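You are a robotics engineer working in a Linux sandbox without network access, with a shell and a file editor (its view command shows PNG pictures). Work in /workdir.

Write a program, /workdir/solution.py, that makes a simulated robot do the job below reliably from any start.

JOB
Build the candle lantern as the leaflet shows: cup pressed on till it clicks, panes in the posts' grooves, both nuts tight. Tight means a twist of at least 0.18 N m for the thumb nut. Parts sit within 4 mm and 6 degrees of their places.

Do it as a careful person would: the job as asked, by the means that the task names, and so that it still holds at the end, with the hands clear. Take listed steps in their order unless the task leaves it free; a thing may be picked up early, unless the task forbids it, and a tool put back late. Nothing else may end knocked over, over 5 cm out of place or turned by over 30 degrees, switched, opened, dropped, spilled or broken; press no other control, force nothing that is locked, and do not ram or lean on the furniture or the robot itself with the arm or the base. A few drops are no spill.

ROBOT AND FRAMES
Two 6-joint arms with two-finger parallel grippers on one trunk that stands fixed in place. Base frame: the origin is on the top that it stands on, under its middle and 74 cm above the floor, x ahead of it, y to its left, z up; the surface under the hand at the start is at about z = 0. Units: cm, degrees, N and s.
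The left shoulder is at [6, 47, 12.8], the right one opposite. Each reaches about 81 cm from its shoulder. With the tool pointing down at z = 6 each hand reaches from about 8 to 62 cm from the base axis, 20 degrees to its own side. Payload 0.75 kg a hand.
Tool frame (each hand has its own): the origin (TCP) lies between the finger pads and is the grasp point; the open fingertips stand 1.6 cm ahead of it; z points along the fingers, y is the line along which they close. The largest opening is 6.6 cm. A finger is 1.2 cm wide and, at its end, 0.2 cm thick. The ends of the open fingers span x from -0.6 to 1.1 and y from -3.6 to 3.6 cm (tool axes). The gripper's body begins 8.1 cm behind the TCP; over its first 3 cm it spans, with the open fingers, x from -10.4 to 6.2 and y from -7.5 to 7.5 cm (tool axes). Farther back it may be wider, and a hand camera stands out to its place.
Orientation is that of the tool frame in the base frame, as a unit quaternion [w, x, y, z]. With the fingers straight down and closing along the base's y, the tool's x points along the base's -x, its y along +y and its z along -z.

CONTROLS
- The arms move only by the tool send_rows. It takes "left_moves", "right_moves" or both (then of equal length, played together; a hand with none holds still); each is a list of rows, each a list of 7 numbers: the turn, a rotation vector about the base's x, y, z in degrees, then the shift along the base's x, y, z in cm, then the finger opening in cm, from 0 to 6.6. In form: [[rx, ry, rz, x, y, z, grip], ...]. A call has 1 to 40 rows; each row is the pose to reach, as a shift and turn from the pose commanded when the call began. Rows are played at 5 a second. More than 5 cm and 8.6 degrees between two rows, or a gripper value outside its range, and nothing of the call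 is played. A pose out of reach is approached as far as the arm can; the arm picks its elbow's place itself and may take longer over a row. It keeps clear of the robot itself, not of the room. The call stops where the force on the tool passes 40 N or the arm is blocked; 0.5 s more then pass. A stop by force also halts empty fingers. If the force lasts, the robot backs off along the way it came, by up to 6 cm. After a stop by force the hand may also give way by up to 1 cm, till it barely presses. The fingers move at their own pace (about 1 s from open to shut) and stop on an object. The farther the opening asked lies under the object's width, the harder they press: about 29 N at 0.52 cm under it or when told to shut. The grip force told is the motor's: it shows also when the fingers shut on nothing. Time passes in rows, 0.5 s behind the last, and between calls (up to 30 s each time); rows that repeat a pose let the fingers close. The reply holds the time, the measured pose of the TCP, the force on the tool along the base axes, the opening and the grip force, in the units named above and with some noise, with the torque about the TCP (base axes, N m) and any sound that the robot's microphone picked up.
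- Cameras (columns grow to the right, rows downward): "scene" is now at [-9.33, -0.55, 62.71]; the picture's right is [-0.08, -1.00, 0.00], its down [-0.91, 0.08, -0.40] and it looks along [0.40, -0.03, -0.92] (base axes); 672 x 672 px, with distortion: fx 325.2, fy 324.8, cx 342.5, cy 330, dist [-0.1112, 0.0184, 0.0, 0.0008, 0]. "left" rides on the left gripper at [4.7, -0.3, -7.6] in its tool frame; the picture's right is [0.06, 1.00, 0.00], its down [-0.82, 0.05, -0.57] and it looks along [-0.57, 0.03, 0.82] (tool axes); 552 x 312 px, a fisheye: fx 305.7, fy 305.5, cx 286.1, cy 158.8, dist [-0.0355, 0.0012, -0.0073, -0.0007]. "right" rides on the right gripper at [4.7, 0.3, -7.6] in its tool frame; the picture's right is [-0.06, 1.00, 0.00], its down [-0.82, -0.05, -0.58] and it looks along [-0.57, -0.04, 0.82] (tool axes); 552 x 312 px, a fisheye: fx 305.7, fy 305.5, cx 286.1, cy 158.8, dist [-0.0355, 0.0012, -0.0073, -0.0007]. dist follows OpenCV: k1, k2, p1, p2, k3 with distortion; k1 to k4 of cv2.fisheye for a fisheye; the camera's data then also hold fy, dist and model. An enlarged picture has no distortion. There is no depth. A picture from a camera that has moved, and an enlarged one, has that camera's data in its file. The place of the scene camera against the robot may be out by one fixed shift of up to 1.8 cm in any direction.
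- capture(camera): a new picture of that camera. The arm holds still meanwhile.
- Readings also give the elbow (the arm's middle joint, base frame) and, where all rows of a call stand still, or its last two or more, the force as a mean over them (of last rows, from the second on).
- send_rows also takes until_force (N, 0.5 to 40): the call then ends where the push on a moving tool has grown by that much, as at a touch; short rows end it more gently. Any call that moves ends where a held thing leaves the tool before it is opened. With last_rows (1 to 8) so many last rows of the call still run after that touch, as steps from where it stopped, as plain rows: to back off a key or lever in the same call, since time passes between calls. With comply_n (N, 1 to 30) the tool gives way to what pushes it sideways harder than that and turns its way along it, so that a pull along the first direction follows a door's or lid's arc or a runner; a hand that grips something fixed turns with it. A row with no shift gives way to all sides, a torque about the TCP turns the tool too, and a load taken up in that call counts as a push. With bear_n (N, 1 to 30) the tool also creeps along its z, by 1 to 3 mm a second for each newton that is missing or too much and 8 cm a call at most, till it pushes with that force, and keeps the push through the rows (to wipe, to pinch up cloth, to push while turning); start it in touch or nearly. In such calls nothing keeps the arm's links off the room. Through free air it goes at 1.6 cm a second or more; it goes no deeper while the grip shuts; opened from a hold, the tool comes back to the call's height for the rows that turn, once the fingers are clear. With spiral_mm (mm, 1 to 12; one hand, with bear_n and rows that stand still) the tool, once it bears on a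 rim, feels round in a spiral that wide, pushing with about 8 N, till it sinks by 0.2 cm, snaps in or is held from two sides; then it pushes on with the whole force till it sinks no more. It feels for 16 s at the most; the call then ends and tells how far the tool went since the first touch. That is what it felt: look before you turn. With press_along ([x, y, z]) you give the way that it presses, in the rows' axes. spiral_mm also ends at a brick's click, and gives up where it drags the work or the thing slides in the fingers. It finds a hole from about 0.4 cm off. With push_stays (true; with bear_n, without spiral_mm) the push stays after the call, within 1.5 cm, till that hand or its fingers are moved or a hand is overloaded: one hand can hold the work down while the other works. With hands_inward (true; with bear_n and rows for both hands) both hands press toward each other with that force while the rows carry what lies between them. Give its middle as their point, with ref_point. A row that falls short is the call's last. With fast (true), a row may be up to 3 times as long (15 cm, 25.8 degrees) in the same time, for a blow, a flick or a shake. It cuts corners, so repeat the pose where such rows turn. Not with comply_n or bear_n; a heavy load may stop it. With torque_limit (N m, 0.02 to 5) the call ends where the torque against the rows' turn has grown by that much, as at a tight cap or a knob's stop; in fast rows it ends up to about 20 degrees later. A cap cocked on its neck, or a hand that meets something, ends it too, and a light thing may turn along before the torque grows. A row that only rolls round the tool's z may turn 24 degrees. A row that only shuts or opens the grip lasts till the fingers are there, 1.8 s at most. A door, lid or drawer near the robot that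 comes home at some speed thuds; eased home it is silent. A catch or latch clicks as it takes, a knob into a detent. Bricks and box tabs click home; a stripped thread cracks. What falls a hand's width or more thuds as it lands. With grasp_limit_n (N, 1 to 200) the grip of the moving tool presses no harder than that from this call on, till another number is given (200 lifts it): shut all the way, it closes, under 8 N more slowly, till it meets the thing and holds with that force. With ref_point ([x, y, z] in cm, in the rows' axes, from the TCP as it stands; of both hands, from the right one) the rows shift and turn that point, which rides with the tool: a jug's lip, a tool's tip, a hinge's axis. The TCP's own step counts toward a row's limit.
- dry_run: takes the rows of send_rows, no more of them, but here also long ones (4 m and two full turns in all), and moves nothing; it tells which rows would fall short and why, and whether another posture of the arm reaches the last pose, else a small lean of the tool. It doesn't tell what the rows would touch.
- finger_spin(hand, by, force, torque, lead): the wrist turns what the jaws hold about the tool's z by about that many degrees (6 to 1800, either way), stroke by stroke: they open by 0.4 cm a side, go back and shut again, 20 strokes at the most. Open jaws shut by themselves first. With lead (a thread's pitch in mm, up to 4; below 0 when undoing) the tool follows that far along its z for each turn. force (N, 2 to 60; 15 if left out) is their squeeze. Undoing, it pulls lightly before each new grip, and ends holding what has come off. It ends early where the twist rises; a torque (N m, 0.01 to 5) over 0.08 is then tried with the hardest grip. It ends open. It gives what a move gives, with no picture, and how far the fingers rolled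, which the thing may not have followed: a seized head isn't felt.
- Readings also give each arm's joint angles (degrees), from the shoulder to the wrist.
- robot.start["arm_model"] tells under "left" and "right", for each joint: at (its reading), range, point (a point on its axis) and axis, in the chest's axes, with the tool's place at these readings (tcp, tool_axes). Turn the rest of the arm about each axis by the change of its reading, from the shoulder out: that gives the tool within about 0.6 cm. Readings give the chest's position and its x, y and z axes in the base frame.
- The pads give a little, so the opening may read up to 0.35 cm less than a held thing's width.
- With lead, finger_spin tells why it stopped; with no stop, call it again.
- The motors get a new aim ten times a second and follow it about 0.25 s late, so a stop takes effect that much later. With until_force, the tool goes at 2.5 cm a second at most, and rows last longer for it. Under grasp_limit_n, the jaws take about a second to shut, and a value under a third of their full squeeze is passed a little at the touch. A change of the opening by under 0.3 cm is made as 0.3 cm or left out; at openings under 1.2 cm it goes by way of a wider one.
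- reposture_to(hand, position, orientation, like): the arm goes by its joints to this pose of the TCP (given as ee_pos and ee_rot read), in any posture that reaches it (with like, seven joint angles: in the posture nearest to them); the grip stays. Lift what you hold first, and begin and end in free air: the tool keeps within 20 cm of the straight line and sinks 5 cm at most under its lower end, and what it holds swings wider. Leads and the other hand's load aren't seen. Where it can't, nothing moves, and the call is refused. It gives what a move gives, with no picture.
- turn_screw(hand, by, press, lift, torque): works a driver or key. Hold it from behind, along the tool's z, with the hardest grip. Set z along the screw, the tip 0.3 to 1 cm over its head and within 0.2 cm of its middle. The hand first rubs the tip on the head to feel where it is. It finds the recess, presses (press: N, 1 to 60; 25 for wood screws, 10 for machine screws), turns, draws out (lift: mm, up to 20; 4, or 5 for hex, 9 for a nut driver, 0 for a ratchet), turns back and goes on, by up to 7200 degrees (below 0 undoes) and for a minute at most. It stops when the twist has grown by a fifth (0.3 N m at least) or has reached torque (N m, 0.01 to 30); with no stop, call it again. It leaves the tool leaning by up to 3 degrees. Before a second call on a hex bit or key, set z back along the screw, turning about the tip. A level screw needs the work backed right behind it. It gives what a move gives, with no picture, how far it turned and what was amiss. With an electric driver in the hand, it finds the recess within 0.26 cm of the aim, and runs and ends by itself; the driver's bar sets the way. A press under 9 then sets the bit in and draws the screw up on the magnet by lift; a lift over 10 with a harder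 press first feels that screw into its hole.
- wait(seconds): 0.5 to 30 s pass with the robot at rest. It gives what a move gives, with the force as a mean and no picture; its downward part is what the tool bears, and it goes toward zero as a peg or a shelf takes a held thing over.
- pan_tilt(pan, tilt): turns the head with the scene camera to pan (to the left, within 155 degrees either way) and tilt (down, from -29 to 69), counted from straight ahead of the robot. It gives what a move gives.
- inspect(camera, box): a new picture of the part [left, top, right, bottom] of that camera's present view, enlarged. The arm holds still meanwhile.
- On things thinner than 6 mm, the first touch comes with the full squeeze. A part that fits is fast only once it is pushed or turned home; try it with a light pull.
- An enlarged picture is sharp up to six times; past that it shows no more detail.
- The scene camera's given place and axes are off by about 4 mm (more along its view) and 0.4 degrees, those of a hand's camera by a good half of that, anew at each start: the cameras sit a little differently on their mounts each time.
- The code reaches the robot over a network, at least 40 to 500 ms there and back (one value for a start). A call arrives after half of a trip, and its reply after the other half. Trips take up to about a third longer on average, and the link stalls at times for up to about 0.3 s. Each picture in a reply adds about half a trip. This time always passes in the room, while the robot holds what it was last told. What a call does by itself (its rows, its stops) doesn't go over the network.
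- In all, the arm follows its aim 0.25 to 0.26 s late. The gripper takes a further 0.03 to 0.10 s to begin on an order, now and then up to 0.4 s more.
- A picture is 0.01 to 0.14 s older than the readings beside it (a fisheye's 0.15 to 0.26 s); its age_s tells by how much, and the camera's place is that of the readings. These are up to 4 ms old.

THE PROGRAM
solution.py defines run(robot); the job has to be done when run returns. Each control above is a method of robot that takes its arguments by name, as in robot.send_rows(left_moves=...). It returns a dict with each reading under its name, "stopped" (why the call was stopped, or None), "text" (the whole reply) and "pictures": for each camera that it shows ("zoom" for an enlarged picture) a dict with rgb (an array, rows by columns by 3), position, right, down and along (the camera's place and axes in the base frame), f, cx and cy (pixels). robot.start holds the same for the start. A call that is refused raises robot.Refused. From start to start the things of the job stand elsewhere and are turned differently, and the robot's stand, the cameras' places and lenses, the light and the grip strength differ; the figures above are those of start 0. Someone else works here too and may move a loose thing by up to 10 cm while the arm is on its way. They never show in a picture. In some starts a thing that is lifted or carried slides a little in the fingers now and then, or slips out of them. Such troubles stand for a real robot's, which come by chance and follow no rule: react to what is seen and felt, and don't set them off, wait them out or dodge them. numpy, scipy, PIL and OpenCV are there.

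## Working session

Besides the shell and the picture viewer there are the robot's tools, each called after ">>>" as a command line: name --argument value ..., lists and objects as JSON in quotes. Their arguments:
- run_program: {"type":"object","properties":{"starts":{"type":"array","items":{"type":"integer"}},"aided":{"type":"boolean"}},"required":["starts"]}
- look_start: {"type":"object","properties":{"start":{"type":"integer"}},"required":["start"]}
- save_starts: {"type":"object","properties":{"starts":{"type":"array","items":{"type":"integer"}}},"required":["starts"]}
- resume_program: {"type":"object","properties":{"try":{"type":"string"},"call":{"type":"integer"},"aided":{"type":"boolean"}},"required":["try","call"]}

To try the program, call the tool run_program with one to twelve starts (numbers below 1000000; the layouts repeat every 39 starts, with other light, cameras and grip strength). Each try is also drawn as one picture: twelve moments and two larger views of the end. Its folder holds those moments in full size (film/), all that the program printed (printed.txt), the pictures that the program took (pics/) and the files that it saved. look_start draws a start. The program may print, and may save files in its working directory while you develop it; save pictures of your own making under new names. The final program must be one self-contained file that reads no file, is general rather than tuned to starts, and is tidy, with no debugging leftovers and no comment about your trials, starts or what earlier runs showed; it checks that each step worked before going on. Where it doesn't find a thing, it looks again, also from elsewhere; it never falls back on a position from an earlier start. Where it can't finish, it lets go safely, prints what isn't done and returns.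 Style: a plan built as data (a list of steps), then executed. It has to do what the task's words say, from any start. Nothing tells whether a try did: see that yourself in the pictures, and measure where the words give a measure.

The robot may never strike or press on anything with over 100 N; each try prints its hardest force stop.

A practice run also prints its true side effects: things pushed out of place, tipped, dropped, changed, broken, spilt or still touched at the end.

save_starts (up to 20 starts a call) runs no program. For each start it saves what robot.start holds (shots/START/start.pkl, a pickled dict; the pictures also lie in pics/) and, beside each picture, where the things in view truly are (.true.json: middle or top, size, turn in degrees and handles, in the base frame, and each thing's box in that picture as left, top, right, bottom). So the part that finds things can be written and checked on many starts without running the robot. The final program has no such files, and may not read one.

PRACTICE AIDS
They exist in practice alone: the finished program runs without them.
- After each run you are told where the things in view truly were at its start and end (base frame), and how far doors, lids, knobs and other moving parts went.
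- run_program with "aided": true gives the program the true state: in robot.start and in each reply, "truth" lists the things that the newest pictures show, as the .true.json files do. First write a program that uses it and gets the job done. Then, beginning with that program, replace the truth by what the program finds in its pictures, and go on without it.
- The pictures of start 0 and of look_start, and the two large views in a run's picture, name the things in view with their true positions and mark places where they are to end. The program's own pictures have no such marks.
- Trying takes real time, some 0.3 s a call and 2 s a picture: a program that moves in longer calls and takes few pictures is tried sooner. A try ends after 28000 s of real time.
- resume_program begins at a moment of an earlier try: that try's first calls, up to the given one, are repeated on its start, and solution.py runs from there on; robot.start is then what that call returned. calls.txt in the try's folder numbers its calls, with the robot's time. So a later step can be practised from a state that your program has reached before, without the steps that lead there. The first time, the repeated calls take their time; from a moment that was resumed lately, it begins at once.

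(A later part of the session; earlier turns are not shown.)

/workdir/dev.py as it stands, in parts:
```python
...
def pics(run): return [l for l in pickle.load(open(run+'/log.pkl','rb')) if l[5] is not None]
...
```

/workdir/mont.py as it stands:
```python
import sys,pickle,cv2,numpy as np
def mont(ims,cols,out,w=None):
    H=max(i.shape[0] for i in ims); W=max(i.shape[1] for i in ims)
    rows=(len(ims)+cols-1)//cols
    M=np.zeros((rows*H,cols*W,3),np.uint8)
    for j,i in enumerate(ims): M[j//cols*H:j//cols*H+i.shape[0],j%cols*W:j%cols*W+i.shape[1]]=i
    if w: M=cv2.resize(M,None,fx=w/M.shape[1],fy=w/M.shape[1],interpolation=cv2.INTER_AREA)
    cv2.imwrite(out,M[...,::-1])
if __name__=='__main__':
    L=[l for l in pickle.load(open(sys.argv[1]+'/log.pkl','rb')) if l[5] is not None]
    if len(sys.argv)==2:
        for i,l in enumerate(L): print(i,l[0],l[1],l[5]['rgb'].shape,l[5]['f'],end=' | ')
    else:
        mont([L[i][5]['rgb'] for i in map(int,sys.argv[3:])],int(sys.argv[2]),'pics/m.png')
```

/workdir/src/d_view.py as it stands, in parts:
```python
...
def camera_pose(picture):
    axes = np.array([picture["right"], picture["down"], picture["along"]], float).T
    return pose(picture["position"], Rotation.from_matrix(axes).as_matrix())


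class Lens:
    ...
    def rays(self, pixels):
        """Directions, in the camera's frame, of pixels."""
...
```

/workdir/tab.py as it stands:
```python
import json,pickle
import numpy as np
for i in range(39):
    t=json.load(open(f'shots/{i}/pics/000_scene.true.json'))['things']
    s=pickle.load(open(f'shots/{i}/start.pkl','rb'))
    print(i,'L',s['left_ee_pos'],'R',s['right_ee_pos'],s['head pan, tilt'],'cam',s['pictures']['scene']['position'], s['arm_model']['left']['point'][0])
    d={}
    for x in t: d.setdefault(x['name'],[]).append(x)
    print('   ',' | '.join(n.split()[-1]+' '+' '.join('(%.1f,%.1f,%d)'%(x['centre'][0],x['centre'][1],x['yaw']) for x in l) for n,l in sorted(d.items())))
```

```bash
cd /workdir; python tab.py | grep -v "^[0-9]" | cut -c1-330 | sed 's/pane.*post/pane.. post/' | head -40; cat t8.py
```

```text
    candle (12.0,5.4,-111) | cup (26.2,16.6,82) | hood (6.6,-32.0,91) | post (37.5,35.4,-90) (37.5,29.8,0) (37.5,24.2,-90) (37.5,18.6,180) | pane (35.5,-19.4,0) (35.5,-24.4,0) (35.5,-29.6,0) (35.5,-34.4,0) | base (28.5,0.4,5) | handle (24.4,-37.7,-87) | nut (11.8,-4.2,-74) (22.3,-20.9,-57) | frame (9.3,26.1,14)
    candle (19.1,32.9,107) | cup (36.1,-6.9,132) | hood (15.7,-1.1,-1) | post (47.5,45.4,-90) (47.5,39.8,0) (47.5,34.2,-90) (47.5,28.6,180) | pane (45.5,-9.4,0) (45.5,-14.4,0) (45.5,-19.6,0) (45.5,-24.4,0) | base (33.3,12.0,-96) | handle (28.6,-32.2,-136) | nut (53.5,-31.9,101) (47.7,-37.5,-11) | frame (32.1,40.2,88)
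    candle (47.4,-20.9,-68) | cup (6.9,-15.4,24) | hood (28.1,-14.6,20) | post (42.5,40.4,-90) (42.5,34.8,0) (42.5,29.2,-90) (42.5,23.6,180) | pane (40.5,-14.4,0) (40.5,-19.4,0) (40.5,-24.6,0) (40.5,-29.4,0) | base (29.5,9.0,-1) | handle (37.3,-39.6,152) | nut (15.0,-32.3,-18) (22.1,-30.3,-139) | frame (18.1,28.8,176)
    candle (20.2,4.3,67) | cup (55.4,11.0,-175) | hood (18.1,-25.0,-103) | post (47.5,45.4,-90) (47.5,39.8,0) (47.5,34.2,-90) (47.5,28.6,180) | pane (45.5,-9.4,0) (45.5,-14.4,0) (45.5,-19.6,0) (45.5,-24.4,0) | base (37.8,9.9,-89) | handle (31.9,-18.5,100) | nut (37.8,23.3,-63) (24.2,-11.8,-30) | frame (29.2,44.3,-84)
    candle (15.6,2.0,65) | cup (32.5,-9.2,-95) | hood (15.5,-34.1,-116) | post (47.5,45.4,-90) (47.5,39.8,0) (47.5,34.2,-90) (47.5,28.6,180) | pane (45.5,-9.4,0) (45.5,-14.4,0) (45.5,-19.6,0) (45.5,-24.4,0) | base (38.7,10.0,-90) | handle (36.9,-2.7,0) | nut (28.1,17.6,-47) (26.1,-17.5,49) | frame (24.0,32.5,-82)
    candle (14.0,-1.1,154) | cup (12.7,-19.2,74) | hood (24.9,-26.6,123) | post (42.5,30.4,-90) (42.5,24.8,0) (42.5,19.2,-90) (42.5,13.6,180) | pane (40.5,-24.4,0) (40.5,-29.4,0) (40.5,-34.6,0) (40.5,-39.4,0) | base (31.1,-0.7,-163) | handle (29.8,-45.3,-92) | nut (24.4,-13.4,17) (43.1,-49.9,27) | frame (13.7,26.9,-157)
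    candle (-0.2,-20.8,-116) | cup (10.5,9.7,-143) | hood (9.3,-9.0,21) | post (37.5,35.4,-90) (37.5,29.8,0) (37.5,24.2,-90) (37.5,18.6,180) | pane (35.5,-19.4,0) (35.5,-24.4,0) (35.5,-29.6,0) (35.5,-34.4,0) | base (27.8,-1.3,-66) | handle (27.0,-42.6,156) | nut (6.3,-27.2,90) (21.7,-28.0,59) | frame (12.9,28.6,-163)
    candle (28.2,3.4,130) | cup (24.5,20.3,-65) | hood (31.4,-6.8,27) | post (47.5,45.4,-90) (47.5,39.8,0) (47.5,34.2,-90) (47.5,28.6,180) | pane (45.5,-9.4,0) (45.5,-14.4,0) (45.5,-19.6,0) (45.5,-24.4,0) | base (39.5,10.0,-90) | handle (24.5,-17.7,-18) | nut (55.3,5.6,-42) (41.9,-37.6,64) | frame (31.4,37.2,106)
    candle (30.4,-26.3,69) | cup (24.4,-0.4,-106) | hood (6.1,-22.1,36) | post (42.5,35.4,-90) (42.5,29.8,0) (42.5,24.2,-90) (42.5,18.6,180) | pane (40.5,-19.4,0) (40.5,-24.4,0) (40.5,-29.6,0) (40.5,-34.4,0) | base (41.4,2.2,-98) | handle (23.8,-19.6,-93) | nut (31.3,-15.7,-24) (48.0,-22.0,-43) | frame (13.2,23.2,71)
    candle (23.2,15.1,-57) | cup (12.8,10.2,-124) | hood (30.7,-15.8,91) | post (47.5,45.4,-90) (47.5,39.8,0) (47.5,34.2,-90) (47.5,28.6,180) | pane (45.5,-9.4,0) (45.5,-14.4,0) (45.5,-19.6,0) (45.5,-24.4,0) | base (37.6,9.2,-95) | handle (7.3,-13.2,-6) | nut (50.4,-1.3,175) (21.8,-20.2,23) | frame (22.6,29.6,175)
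    candle (19.5,-25.1,160) | cup (48.4,2.8,-167) | hood (31.4,-23.6,-161) | post (47.5,35.4,-90) (47.5,29.8,0) (47.5,24.2,-90) (47.5,18.6,180) | pane (45.5,-19.4,0) (45.5,-24.4,0) (45.5,-29.6,0) (45.5,-34.4,0) | base (26.9,5.8,-163) | handle (55.8,-25.5,-90) | nut (22.8,-30.6,29) (41.5,-12.6,129) | frame (25.1,36.8,55)
    candle (22.6,-26.3,9) | cup (41.0,16.8,-16) | hood (18.7,-1.3,105) | post (47.5,35.4,-90) (47.5,29.8,0) (47.5,24.2,-90) (47.5,18.6,180) | pane (45.5,-19.4,0) (45.5,-24.4,0) (45.5,-29.6,0) (45.5,-34.4,0) | base (46.0,-2.7,-114) | handle (46.3,-45.3,167) | nut (30.1,-15.5,-128) (57.2,-21.2,1) | frame (25.9,28.9,-74)
    candle (31.2,6.3,87) | cup (30.5,17.9,-3) | hood (26.6,-1.8,-171) | post (47.5,45.4,-90) (47.5,39.8,0) (47.5,34.2,-90) (47.5,28.6,180) | pane (45.5,-9.4,0) (45.5,-14.4,0) (45.5,-19.6,0) (45.5,-24.4,0) | base (45.1,6.5,92) | handle (54.6,-21.1,-95) | nut (32.5,-26.1,-161) (16.2,-24.7,143) | frame (32.8,35.4,81)
    candle (38.1,34.1,36) | cup (25.7,-2.2,-93) | hood (10.3,-11.0,-142) | post (42.5,45.4,-90) (42.5,39.8,0) (42.5,34.2,-90) (42.5,28.6,180) | pane (40.5,-9.4,0) (40.5,-14.4,0) (40.5,-19.6,0) (40.5,-24.4,0) | base (42.0,5.3,59) | handle (26.4,-31.6,1) | nut (19.6,4.4,-51) (31.0,-19.9,89) | frame (24.3,42.7,87)
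    candle (17.0,-12.5,42) | cup (17.3,10.2,-54) | hood (25.4,-28.8,88) | post (47.5,35.4,-90) (47.5,29.8,0) (47.5,24.2,-90) (47.5,18.6,180) | pane (45.5,-19.4,0) (45.5,-24.4,0) (45.5,-29.6,0) (45.5,-34.4,0) | base (46.4,2.4,67) | handle (36.3,-45.9,179) | nut (31.7,-38.1,70) (62.8,-18.4,119) | frame (24.2,30.1,-44)
    candle (9.5,-16.7,-107) | cup (34.1,44.4,-50) | hood (22.6,-33.7,-89) | post (42.5,40.4,-90) (42.5,34.8,0) (42.5,29.2,-90) (42.5,23.6,180) | pane (40.5,-14.4,0) (40.5,-19.4,0) (40.5,-24.6,0) (40.5,-29.4,0) | base (43.1,9.0,100) | handle (17.7,1.7,-116) | nut (50.3,-17.1,63) (30.0,-8.1,-29) | frame (19.0,22.0,4)
    candle (17.8,-18.8,-112) | cup (15.5,6.5,75) | hood (26.1,-7.5,-4) | post (47.5,35.4,-90) (47.5,29.8,0) (47.5,24.2,-90) (47.5,18.6,180) | pane (45.5,-19.4,0) (45.5,-24.4,0) (45.5,-29.6,0) (45.5,-34.4,0) | base (45.1,4.7,-2) | handle (28.3,-47.3,-81) | nut (62.5,-29.2,-74) (47.8,-11.2,163) | frame (19.4,28.3,-76)
    candle (25.6,-25.7,-102) | cup (24.9,11.0,-98) | hood (28.2,-17.5,76) | post (47.5,35.4,-90) (47.5,29.8,0) (47.5,24.2,-90) (47.5,18.6,180) | pane (45.5,-19.4,0) (45.5,-24.4,0) (45.5,-29.6,0) (45.5,-34.4,0) | base (40.8,2.9,-77) | handle (33.3,-49.1,5) | nut (34.9,-33.1,-15) (24.1,-3.4,-64) | frame (24.3,28.4,110)
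    candle (21.4,0.6,129) | cup (50.2,-9.6,41) | hood (41.9,-46.9,175) | post (47.5,35.4,-90) (47.5,29.8,0) (47.5,24.2,-90) (47.5,18.6,180) | pane (45.5,-19.4,0) (45.5,-24.4,0) (45.5,-29.6,0) (45.5,-34.4,0) | base (43.2,4.8,-13) | handle (26.2,-29.7,112) | nut (14.7,2.1,159) (29.3,-43.9,179) | frame (20.8,27.6,133)
    candle (9.5,-8.8,-150) | cup (13.6,1.3,-180) | hood (0.0,-31.3,12) | post (37.5,35.4,-90) (37.5,29.8,0) (37.5,24.2,-90) (37.5,18.6,180) | pane (35.5,-19.4,0) (35.5,-24.4,0) (35.5,-29.6,0) (35.5,-34.4,0) | base (31.8,0.8,-32) | handle (24.6,-38.9,-92) | nut (44.5,-31.0,140) (24.9,-20.7,99) | frame (16.4,29.7,17)
    candle (23.9,-13.7,-109) | cup (30.6,14.3,-85) | hood (22.6,-24.0,-149) | post (47.5,25.4,-90) (47.5,19.8,0) (47.5,14.2,-90) (47.5,8.6,180) | pane (45.5,-29.4,0) (45.5,-34.4,0) (45.5,-39.6,0) (45.5,-44.4,0) | base (45.3,-5.6,-104) | handle (42.4,-57.4,-1) | nut (44.8,-23.2,-86) (33.7,-49.5,65) | frame (25.7,28.8,-168)
    candle (33.5,-23.2,113) | cup (16.9,3.4,54) | hood (17.4,-10.5,-7) | post (42.5,40.4,-90) (42.5,34.8,0) (42.5,29.2,-90) (42.5,23.6,180) | pane (40.5,-14.4,0) (40.5,-19.4,0) (40.5,-24.6,0) (40.5,-29.4,0) | base (35.0,4.4,-103) | handle (50.1,-15.1,91) | nut (7.8,-27.3,8) (3.3,-22.0,50) | frame (10.4,24.4,3)
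    candle (27.7,-8.8,-34) | cup (15.0,-17.1,-34) | hood (4.9,-19.1,89) | post (32.5,40.4,-90) (32.5,34.8,0) (32.5,29.2,-90) (32.5,23.6,180) | pane (30.5,-14.4,0) (30.5,-19.4,0) (30.5,-24.6,0) (30.5,-29.4,0) | base (28.5,6.0,-87) | handle (13.4,-30.6,174) | nut (17.4,-6.1,-22) (15.9,9.3,138) | frame (-0.5,26.4,-46)
    candle (27.6,-33.9,71) | cup (18.4,13.6,-92) | hood (29.3,-23.6,143) | post (47.5,45.4,-90) (47.5,39.8,0) (47.5,34.2,-90) (47.5,28.6,180) | pane (45.5,-9.4,0) (45.5,-14.4,0) (45.5,-19.6,0) (45.5,-24.4,0) | base (42.9,11.5,-158) | handle (27.8,-3.9,-176) | nut (32.8,-14.2,159) (12.7,-3.7,47) | frame (25.3,38.4,73)
    candle (32.2,-1.1,-125) | cup (16.6,6.2,15) | hood (16.6,-12.4,131) | post (47.5,45.4,-90) (47.5,39.8,0) (47.5,34.2,-90) (47.5,28.6,180) | pane (45.5,-9.4,0) (45.5,-14.4,0) (45.5,-19.6,0) (45.5,-24.4,0) | base (30.2,12.6,-90) | handle (42.8,-34.9,-148) | nut (42.2,-3.5,139) (56.3,-11.9,144) | frame (31.0,40.3,94)
    candle (15.5,-30.6,-93) | cup (10.9,1.9,97) | hood (2.6,-29.9,-44) | post (37.5,35.4,-90) (37.5,29.8,0) (37.5,24.2,-90) (37.5,18.6,180) | pane (35.5,-19.4,0) (35.5,-24.4,0) (35.5,-29.6,0) (35.5,-34.4,0) | base (34.0,2.0,-179) | handle (27.4,-45.4,127) | nut (42.7,-8.2,-166) (20.8,-22.4,127) | frame (6.8,21.0,137)
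    candle (20.6,16.8,34) | cup (37.3,25.4,-113) | hood (30.9,-22.1,83) | post (47.5,45.4,-90) (47.5,39.8,0) (47.5,34.2,-90) (47.5,28.6,180) | pane (45.5,-9.4,0) (45.5,-14.4,0) (45.5,-19.6,0) (45.5,-24.4,0) | base (40.7,8.5,-86) | handle (48.6,-32.5,-156) | nut (52.8,6.5,-91) (29.5,11.9,159) | frame (33.5,48.3,13)
    candle (32.6,17.2,-64) | cup (29.0,9.4,27) | hood (18.0,-16.4,80) | post (47.5,45.4,-90) (47.5,39.8,0) (47.5,34.2,-90) (47.5,28.6,180) | pane (45.5,-9.4,0) (45.5,-14.4,0) (45.5,-19.6,0) (45.5,-24.4,0) | base (45.2,7.1,-77) | handle (35.7,-25.5,-89) | nut (28.1,-23.2,129) (9.2,-20.0,143) | frame (35.2,32.0,-87)
    candle (29.9,5.5,-91) | cup (15.8,4.8,-93) | hood (15.9,-31.0,110) | post (47.5,45.4,-90) (47.5,39.8,0) (47.5,34.2,-90) (47.5,28.6,180) | pane (45.5,-9.4,0) (45.5,-14.4,0) (45.5,-19.6,0) (45.5,-24.4,0) | base (42.6,6.7,-111) | handle (32.3,-21.9,79) | nut (15.9,-15.2,-8) (38.7,-38.4,27) | frame (27.4,41.3,0)
    candle (25.5,-23.7,45) | cup (20.7,-4.8,31) | hood (31.8,-12.9,178) | post (47.5,45.4,-90) (47.5,39.8,0) (47.5,34.2,-90) (47.5,28.6,180) | pane (45.5,-9.4,0) (45.5,-14.4,0) (45.5,-19.6,0) (45.5,-24.4,0) | base (45.0,6.4,-77) | handle (43.5,-39.1,-113) | nut (35.4,-26.6,168) (13.6,-17.9,-1) | frame (31.6,42.1,9)
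    candle (18.9,-33.8,70) | cup (15.0,3.0,114) | hood (22.9,-10.1,-152) | post (47.5,35.4,-90) (47.5,29.8,0) (47.5,24.2,-90) (47.5,18.6,180) | pane (45.5,-19.4,0) (45.5,-24.4,0) (45.5,-29.6,0) (45.5,-34.4,0) | base (43.6,-0.7,-126) | handle (36.2,-29.7,-93) | nut (7.0,-11.0,146) (27.8,-26.2,131) | frame (18.8,27.9,-62)
    candle (25.8,-18.2,-67) | cup (13.5,-13.7,33) | hood (40.9,-17.0,171) | post (42.5,30.4,-90) (42.5,24.8,0) (42.5,19.2,-90) (42.5,13.6,180) | pane (40.5,-24.4,0) (40.5,-29.4,0) (40.5,-34.6,0) (40.5,-39.4,0) | base (34.9,-0.9,16) | handle (52.8,-48.1,-169) | nut (21.4,-24.2,-105) (27.2,-41.3,-110) | frame (15.9,30.4,8)
    candle (29.3,-2.4,-146) | cup (51.5,27.3,-13) | hood (48.7,10.7,-177) | post (42.5,45.4,-90) (42.5,39.8,0) (42.5,34.2,-90) (42.5,28.6,180) | pane (40.5,-9.4,0) (40.5,-14.4,0) (40.5,-19.6,0) (40.5,-24.4,0) | base (33.8,12.9,-80) | handle (11.3,-32.0,7) | nut (10.5,-14.6,154) (37.2,-36.0,65) | frame (12.5,23.5,-174)
    candle (7.8,-21.0,-12) | cup (21.7,14.0,171) | hood (13.4,-12.4,100) | post (42.5,40.4,-90) (42.5,34.8,0) (42.5,29.2,-90) (42.5,23.6,180) | pane (40.5,-14.4,0) (40.5,-19.4,0) (40.5,-24.6,0) (40.5,-29.4,0) | base (39.9,2.8,163) | handle (12.6,-32.1,2) | nut (14.6,-4.8,-96) (21.3,-2.0,-100) | frame (16.8,30.8,-159)
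    candle (23.5,8.7,-170) | cup (28.4,18.3,-140) | hood (27.6,-3.6,-152) | post (47.5,45.4,-90) (47.5,39.8,0) (47.5,34.2,-90) (47.5,28.6,180) | pane (45.5,-9.4,0) (45.5,-14.4,0) (45.5,-19.6,0) (45.5,-24.4,0) | base (46.2,10.2,-51) | handle (24.5,-35.6,-89) | nut (36.7,-13.7,-131) (19.0,-31.0,-37) | frame (28.5,32.6,-173)
    candle (30.3,1.3,127) | cup (30.9,11.2,-69) | hood (26.4,-6.9,172) | post (42.5,40.4,-90) (42.5,34.8,0) (42.5,29.2,-90) (42.5,23.6,180) | pane (40.5,-14.4,0) (40.5,-19.4,0) (40.5,-24.6,0) (40.5,-29.4,0) | base (44.0,1.9,-84) | handle (25.9,-33.5,-95) | nut (41.6,-39.2,-79) (5.9,-28.2,150) | frame (13.6,25.1,-26)
    candle (24.6,-27.3,-6) | cup (13.3,17.7,21) | hood (11.9,-19.6,112) | post (42.5,40.4,-90) (42.5,34.8,0) (42.5,29.2,-90) (42.5,23.6,180) | pane (40.5,-14.4,0) (40.5,-19.4,0) (40.5,-24.6,0) (40.5,-29.4,0) | base (33.7,6.4,146) | handle (46.1,-37.7,-11) | nut (13.4,-11.2,-28) (50.5,-20.8,-95) | frame (27.3,34.2,87)
    candle (30.3,10.0,-35) | cup (23.4,11.6,122) | hood (13.7,-24.7,123) | post (47.5,45.4,-90) (47.5,39.8,0) (47.5,34.2,-90) (47.5,28.6,180) | pane (45.5,-9.4,0) (45.5,-14.4,0) (45.5,-19.6,0) (45.5,-24.4,0) | base (44.5,3.4,168) | handle (35.4,-29.5,-84) | nut (17.1,-10.6,-119) (23.6,-29.7,145) | frame (24.9,33.0,-24)
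    candle (14.1,13.1,142) | cup (32.1,-10.2,-4) | hood (49.3,6.3,45) | post (47.5,45.4,-90) (47.5,39.8,0) (47.5,34.2,-90) (47.5,28.6,180) | pane (45.5,-9.4,0) (45.5,-14.4,0) (45.5,-19.6,0) (45.5,-24.4,0) | base (33.0,17.0,-95) | handle (25.7,-24.5,155) | nut (25.5,-2.0,-2) (42.7,-31.6,-177) | frame (29.6,41.2,99)
from parfit import *
from t2 import dflt
from kin0 import q2R
def fingers(xa=0.8,xb=-0.08,z=1.6,yi=3.3,yo=3.35,fx=-0.167,nx=0.17,ny=0.35,fy=0.0,op=6.6):
    s=Shape()
    for k in(-1,1):
        m=np.array([1,k,1]); d=(op-6.6)/2*Y
        a=np.array([xa,yi,z])+d; b=np.array([xb,yi,z])+d; c=np.array([xa,yo,z])+d
        for p,q,w in((a,b,2),(b,b+4*np.array([fx,fy,-1]),1),(c,c+2.5*np.array([nx,ny,-1]),1),(a,c,2)):
            s.line(p*m,q*m,-Z,weight=w)
    return s
items=[]
for i in range(39):
    s=pickle.load(open(f'shots/{i}/start.pkl','rb'))
    for h in('left','right'):
        v=mkview(s['pictures'][h]); T=pose(s[h+'_ee_pos'],q2R(s[h+'_ee_rot'])); b=Body('f',fingers(),T)
        if i<3: print((inv(T)@v.camera.pose)[:3].ravel(),v.lens.focal,v.lens.centre,v.lens.dist)
        lo=[Loose(v.camera,0.2,0.25)]; Fit([v],[b],lo).search(); items.append((v,[b],[],lo))
p=dflt(fingers); parfit(fingers,p,items,7,free=[k for k in p if k not in('op','yi','fy','yo','nx')])
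E=np.array([(inv(inv(m[0].pose)@lo[0].first)@np.eye(4))[:3,3]*0+m[0].pose[:3,:3].T@(v.camera.place-lo[0].first[:3,3]) for v,m,_,lo in items]); print(E.mean(0),E.std(0))
mont([overlay(v,m,k=2,gamma=0.5)[100:450,150:1000] for v,m,_,_ in items[:4]],2,'pics/m2.png')
```

```bash
cd /workdir; cat > t9.py <<'E'
from dev import *
L=pics('runs/006_start5')+pics('runs/005_start5')
last={}
for tag,h,_,box,r,p in L:
    if box is None: last[h]=p; continue
    if h=='scene': par=pickle.load(open('shots/5/start.pkl','rb'))['pictures']['scene']
    else: par=last[h]
    rel=inv(camera_pose(par))@camera_pose(p); le=Lens(par); b=[int(x) for x in box]
    ray=le.rays([(b[0]+b[2])/2-.5,(b[1]+b[3])/2-.5])[0]
    np.set_printoptions(precision=4,suppress=True)
    print(h,b,rel[:3,2],ray,rel[:3,0],rel[:3,3],p['f'],p['cx'],p['cy'],p['rgb'].shape)
E
python t9.py
```

```text
right [148, 80, 424, 236] [-0.0002  0.0005  1.    ] [-0.0003 -0.0026  1.    ] [1.     0.0011 0.0002] [ 0.0134 -0.0095  0.0054] 548.6 276.0 277.4 (552, 552, 3)
right [148, 80, 424, 236] [ 0. -0.  1.] [-0.0003 -0.0026  1.    ] [ 1. -0.  0.] [0. 0. 0.] 548.6 276.0 277.4 (552, 552, 3)
right [194, 106, 378, 210] [0. 0. 1.] [-0.0003 -0.0026  1.    ] [1. 0. 0.] [-0.0004 -0.0093  0.0035] 876.2 276.2 278.3 (552, 552, 3)
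scene [510, 210, 620, 320] [0. 0. 1.] [ 0.4942 -0.1446  0.8572] [ 1.  0. -0.] [0. 0. 0.] 2147.4 -915.0 706.9 (672, 672, 3)
scene [305, 345, 365, 405] [-0.  0.  1.] [-0.0186  0.1119  0.9935] [ 1. -0. -0.] [0. 0. 0.] 4449.4 420.3 -166.7 (672, 672, 3)
left [148, 80, 424, 236] [ 0.0001 -0.0001  1.    ] [-0.0003 -0.0026  1.    ] [ 1.      0.     -0.0001] [ 0.     -0.0058  0.0081] 548.6 276.0 277.4 (552, 552, 3)
left [148, 80, 424, 236] [-0.0001 -0.0005  1.    ] [-0.0003 -0.0026  1.    ] [1.     0.0001 0.0001] [ 0.0003  0.0019 -0.0098] 548.6 276.0 277.4 (552, 552, 3)
left [148, 80, 424, 236] [0.0009 0.0007 1.    ] [-0.0003 -0.0026  1.    ] [ 1.      0.0001 -0.0009] [-0.0066 -0.0149  0.0252] 548.6 276.0 277.4 (552, 552, 3)
left [148, 80, 424, 236] [-0.      0.0001  1.    ] [-0.0003 -0.0026  1.    ] [ 1. -0.  0.] [0. 0. 0.] 548.6 276.0 277.4 (552, 552, 3)
left [148, 80, 424, 236] [0.     0.0001 1.    ] [-0.0003 -0.0026  1.    ] [ 1.     -0.0001 -0.    ] [0. 0. 0.] 548.6 276.0 277.4 (552, 552, 3)
left [148, 80, 424, 236] [-0. -0.  1.] [-0.0003 -0.0026  1.    ] [ 1.  0. -0.] [0. 0. 0.] 548.6 276.0 277.4 (552, 552, 3)
left [148, 80, 424, 236] [-0. -0.  1.] [-0.0003 -0.0026  1.    ] [ 1.  0. -0.] [-0.0099  0.0009  0.0007] 548.6 276.0 277.4 (552, 552, 3)
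left [148, 80, 424, 236] [-0.0001 -0.      1.    ] [-0.0003 -0.0026  1.    ] [1.     0.     0.0001] [0. 0. 0.] 548.6 276.0 277.4 (552, 552, 3)
left [148, 80, 424, 236] [-0.  0.  1.] [-0.0003 -0.0026  1.    ] [ 1. -0. -0.] [0. 0. 0.] 548.6 276.0 277.4 (552, 552, 3)
right [148, 80, 424, 236] [-0.  0.  1.] [-0.0003 -0.0026  1.    ] [ 1. -0.  0.] [0. 0. 0.] 548.6 276.0 277.4 (552, 552, 3)
right [148, 80, 424, 236] [ 0. -0.  1.] [-0.0003 -0.0026  1.    ] [1. 0. 0.] [0.0069 0.006  0.0041] 548.6 276.0 277.4 (552, 552, 3)
right [148, 80, 424, 236] [-0.0001  0.      1.    ] [-0.0003 -0.0026  1.    ] [ 1.     -0.0001  0.0001] [0. 0. 0.] 548.6 276.0 277.4 (552, 552, 3)
right [217, 119, 355, 197] [ 0. -0.  1.] [-0.0003 -0.0026  1.    ] [ 1. -0.  0.] [-0.     -0.0058  0.0081] 1192.6 276.3 279.0 (552, 552, 3)
right [194, 106, 378, 210] [-0.     -0.0001  1.    ] [-0.0003 -0.0026  1.    ] [ 1. -0.  0.] [0. 0. 0.] 876.2 276.2 278.3 (552, 552, 3)
right [148, 80, 424, 236] [0.     0.0001 1.    ] [-0.0003 -0.0026  1.    ] [ 1.  0. -0.] [0. 0. 0.] 548.6 276.0 277.4 (552, 552, 3)
scene [270, 60, 590, 380] [-0.  0.  1.] [ 0.2085 -0.2625  0.9421] [ 1. -0. -0.] [0. 0. 0.] 768.2 148.4 571.5 (672, 672, 3)
scene [270, 60, 590, 380] [-0.  0.  1.] [ 0.2085 -0.2625  0.9421] [ 1. -0. -0.] [0. 0. 0.] 768.2 148.4 571.5 (672, 672, 3)
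scene [270, 60, 590, 380] [-0.  0.  1.] [ 0.2085 -0.2625  0.9421] [ 1. -0. -0.] [0. 0. 0.] 768.2 148.4 571.5 (672, 672, 3)
left [148, 80, 424, 236] [-0.     -0.0001  1.    ] [-0.0003 -0.0026  1.    ] [ 1. -0. -0.] [ 0.0003 -0.0005 -0.01  ] 548.6 276.0 277.4 (552, 552, 3)
left [148, 80, 424, 236] [ 0. -0.  1.] [-0.0003 -0.0026  1.    ] [ 1. -0. -0.] [0. 0. 0.] 548.6 276.0 277.4 (552, 552, 3)
```

```bash
cd /workdir; cat mont.py; cat > t9.py <<'E'
from dev import *
ims=[cv2.resize(pickle.load(open(f'shots/{i}/start.pkl','rb'))['pictures']['scene']['rgb'][20:480,20:660],None,fx=1,fy=1) for i in (3,7,14,32,22,38)]
mont(ims,2,'pics/m.png')
E
python t9.py
```

```text
import sys,pickle,cv2,numpy as np
def mont(ims,cols,out,w=None):
    H=max(i.shape[0] for i in ims); W=max(i.shape[1] for i in ims)
    rows=(len(ims)+cols-1)//cols
    M=np.zeros((rows*H,cols*W,3),np.uint8)
    for j,i in enumerate(ims): M[j//cols*H:j//cols*H+i.shape[0],j%cols*W:j%cols*W+i.shape[1]]=i
    if w: M=cv2.resize(M,None,fx=w/M.shape[1],fy=w/M.shape[1],interpolation=cv2.INTER_AREA)
    cv2.imwrite(out,M[...,::-1])
if __name__=='__main__':
    L=[l for l in pickle.load(open(sys.argv[1]+'/log.pkl','rb')) if l[5] is not None]
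    if len(sys.argv)==2:
        for i,l in enumerate(L): print(i,l[0],l[1],l[5]['rgb'].shape,l[5]['f'],end=' | ')
    else:
        mont([L[i][5]['rgb'] for i in map(int,sys.argv[3:])],int(sys.argv[2]),'pics/m.png')
```

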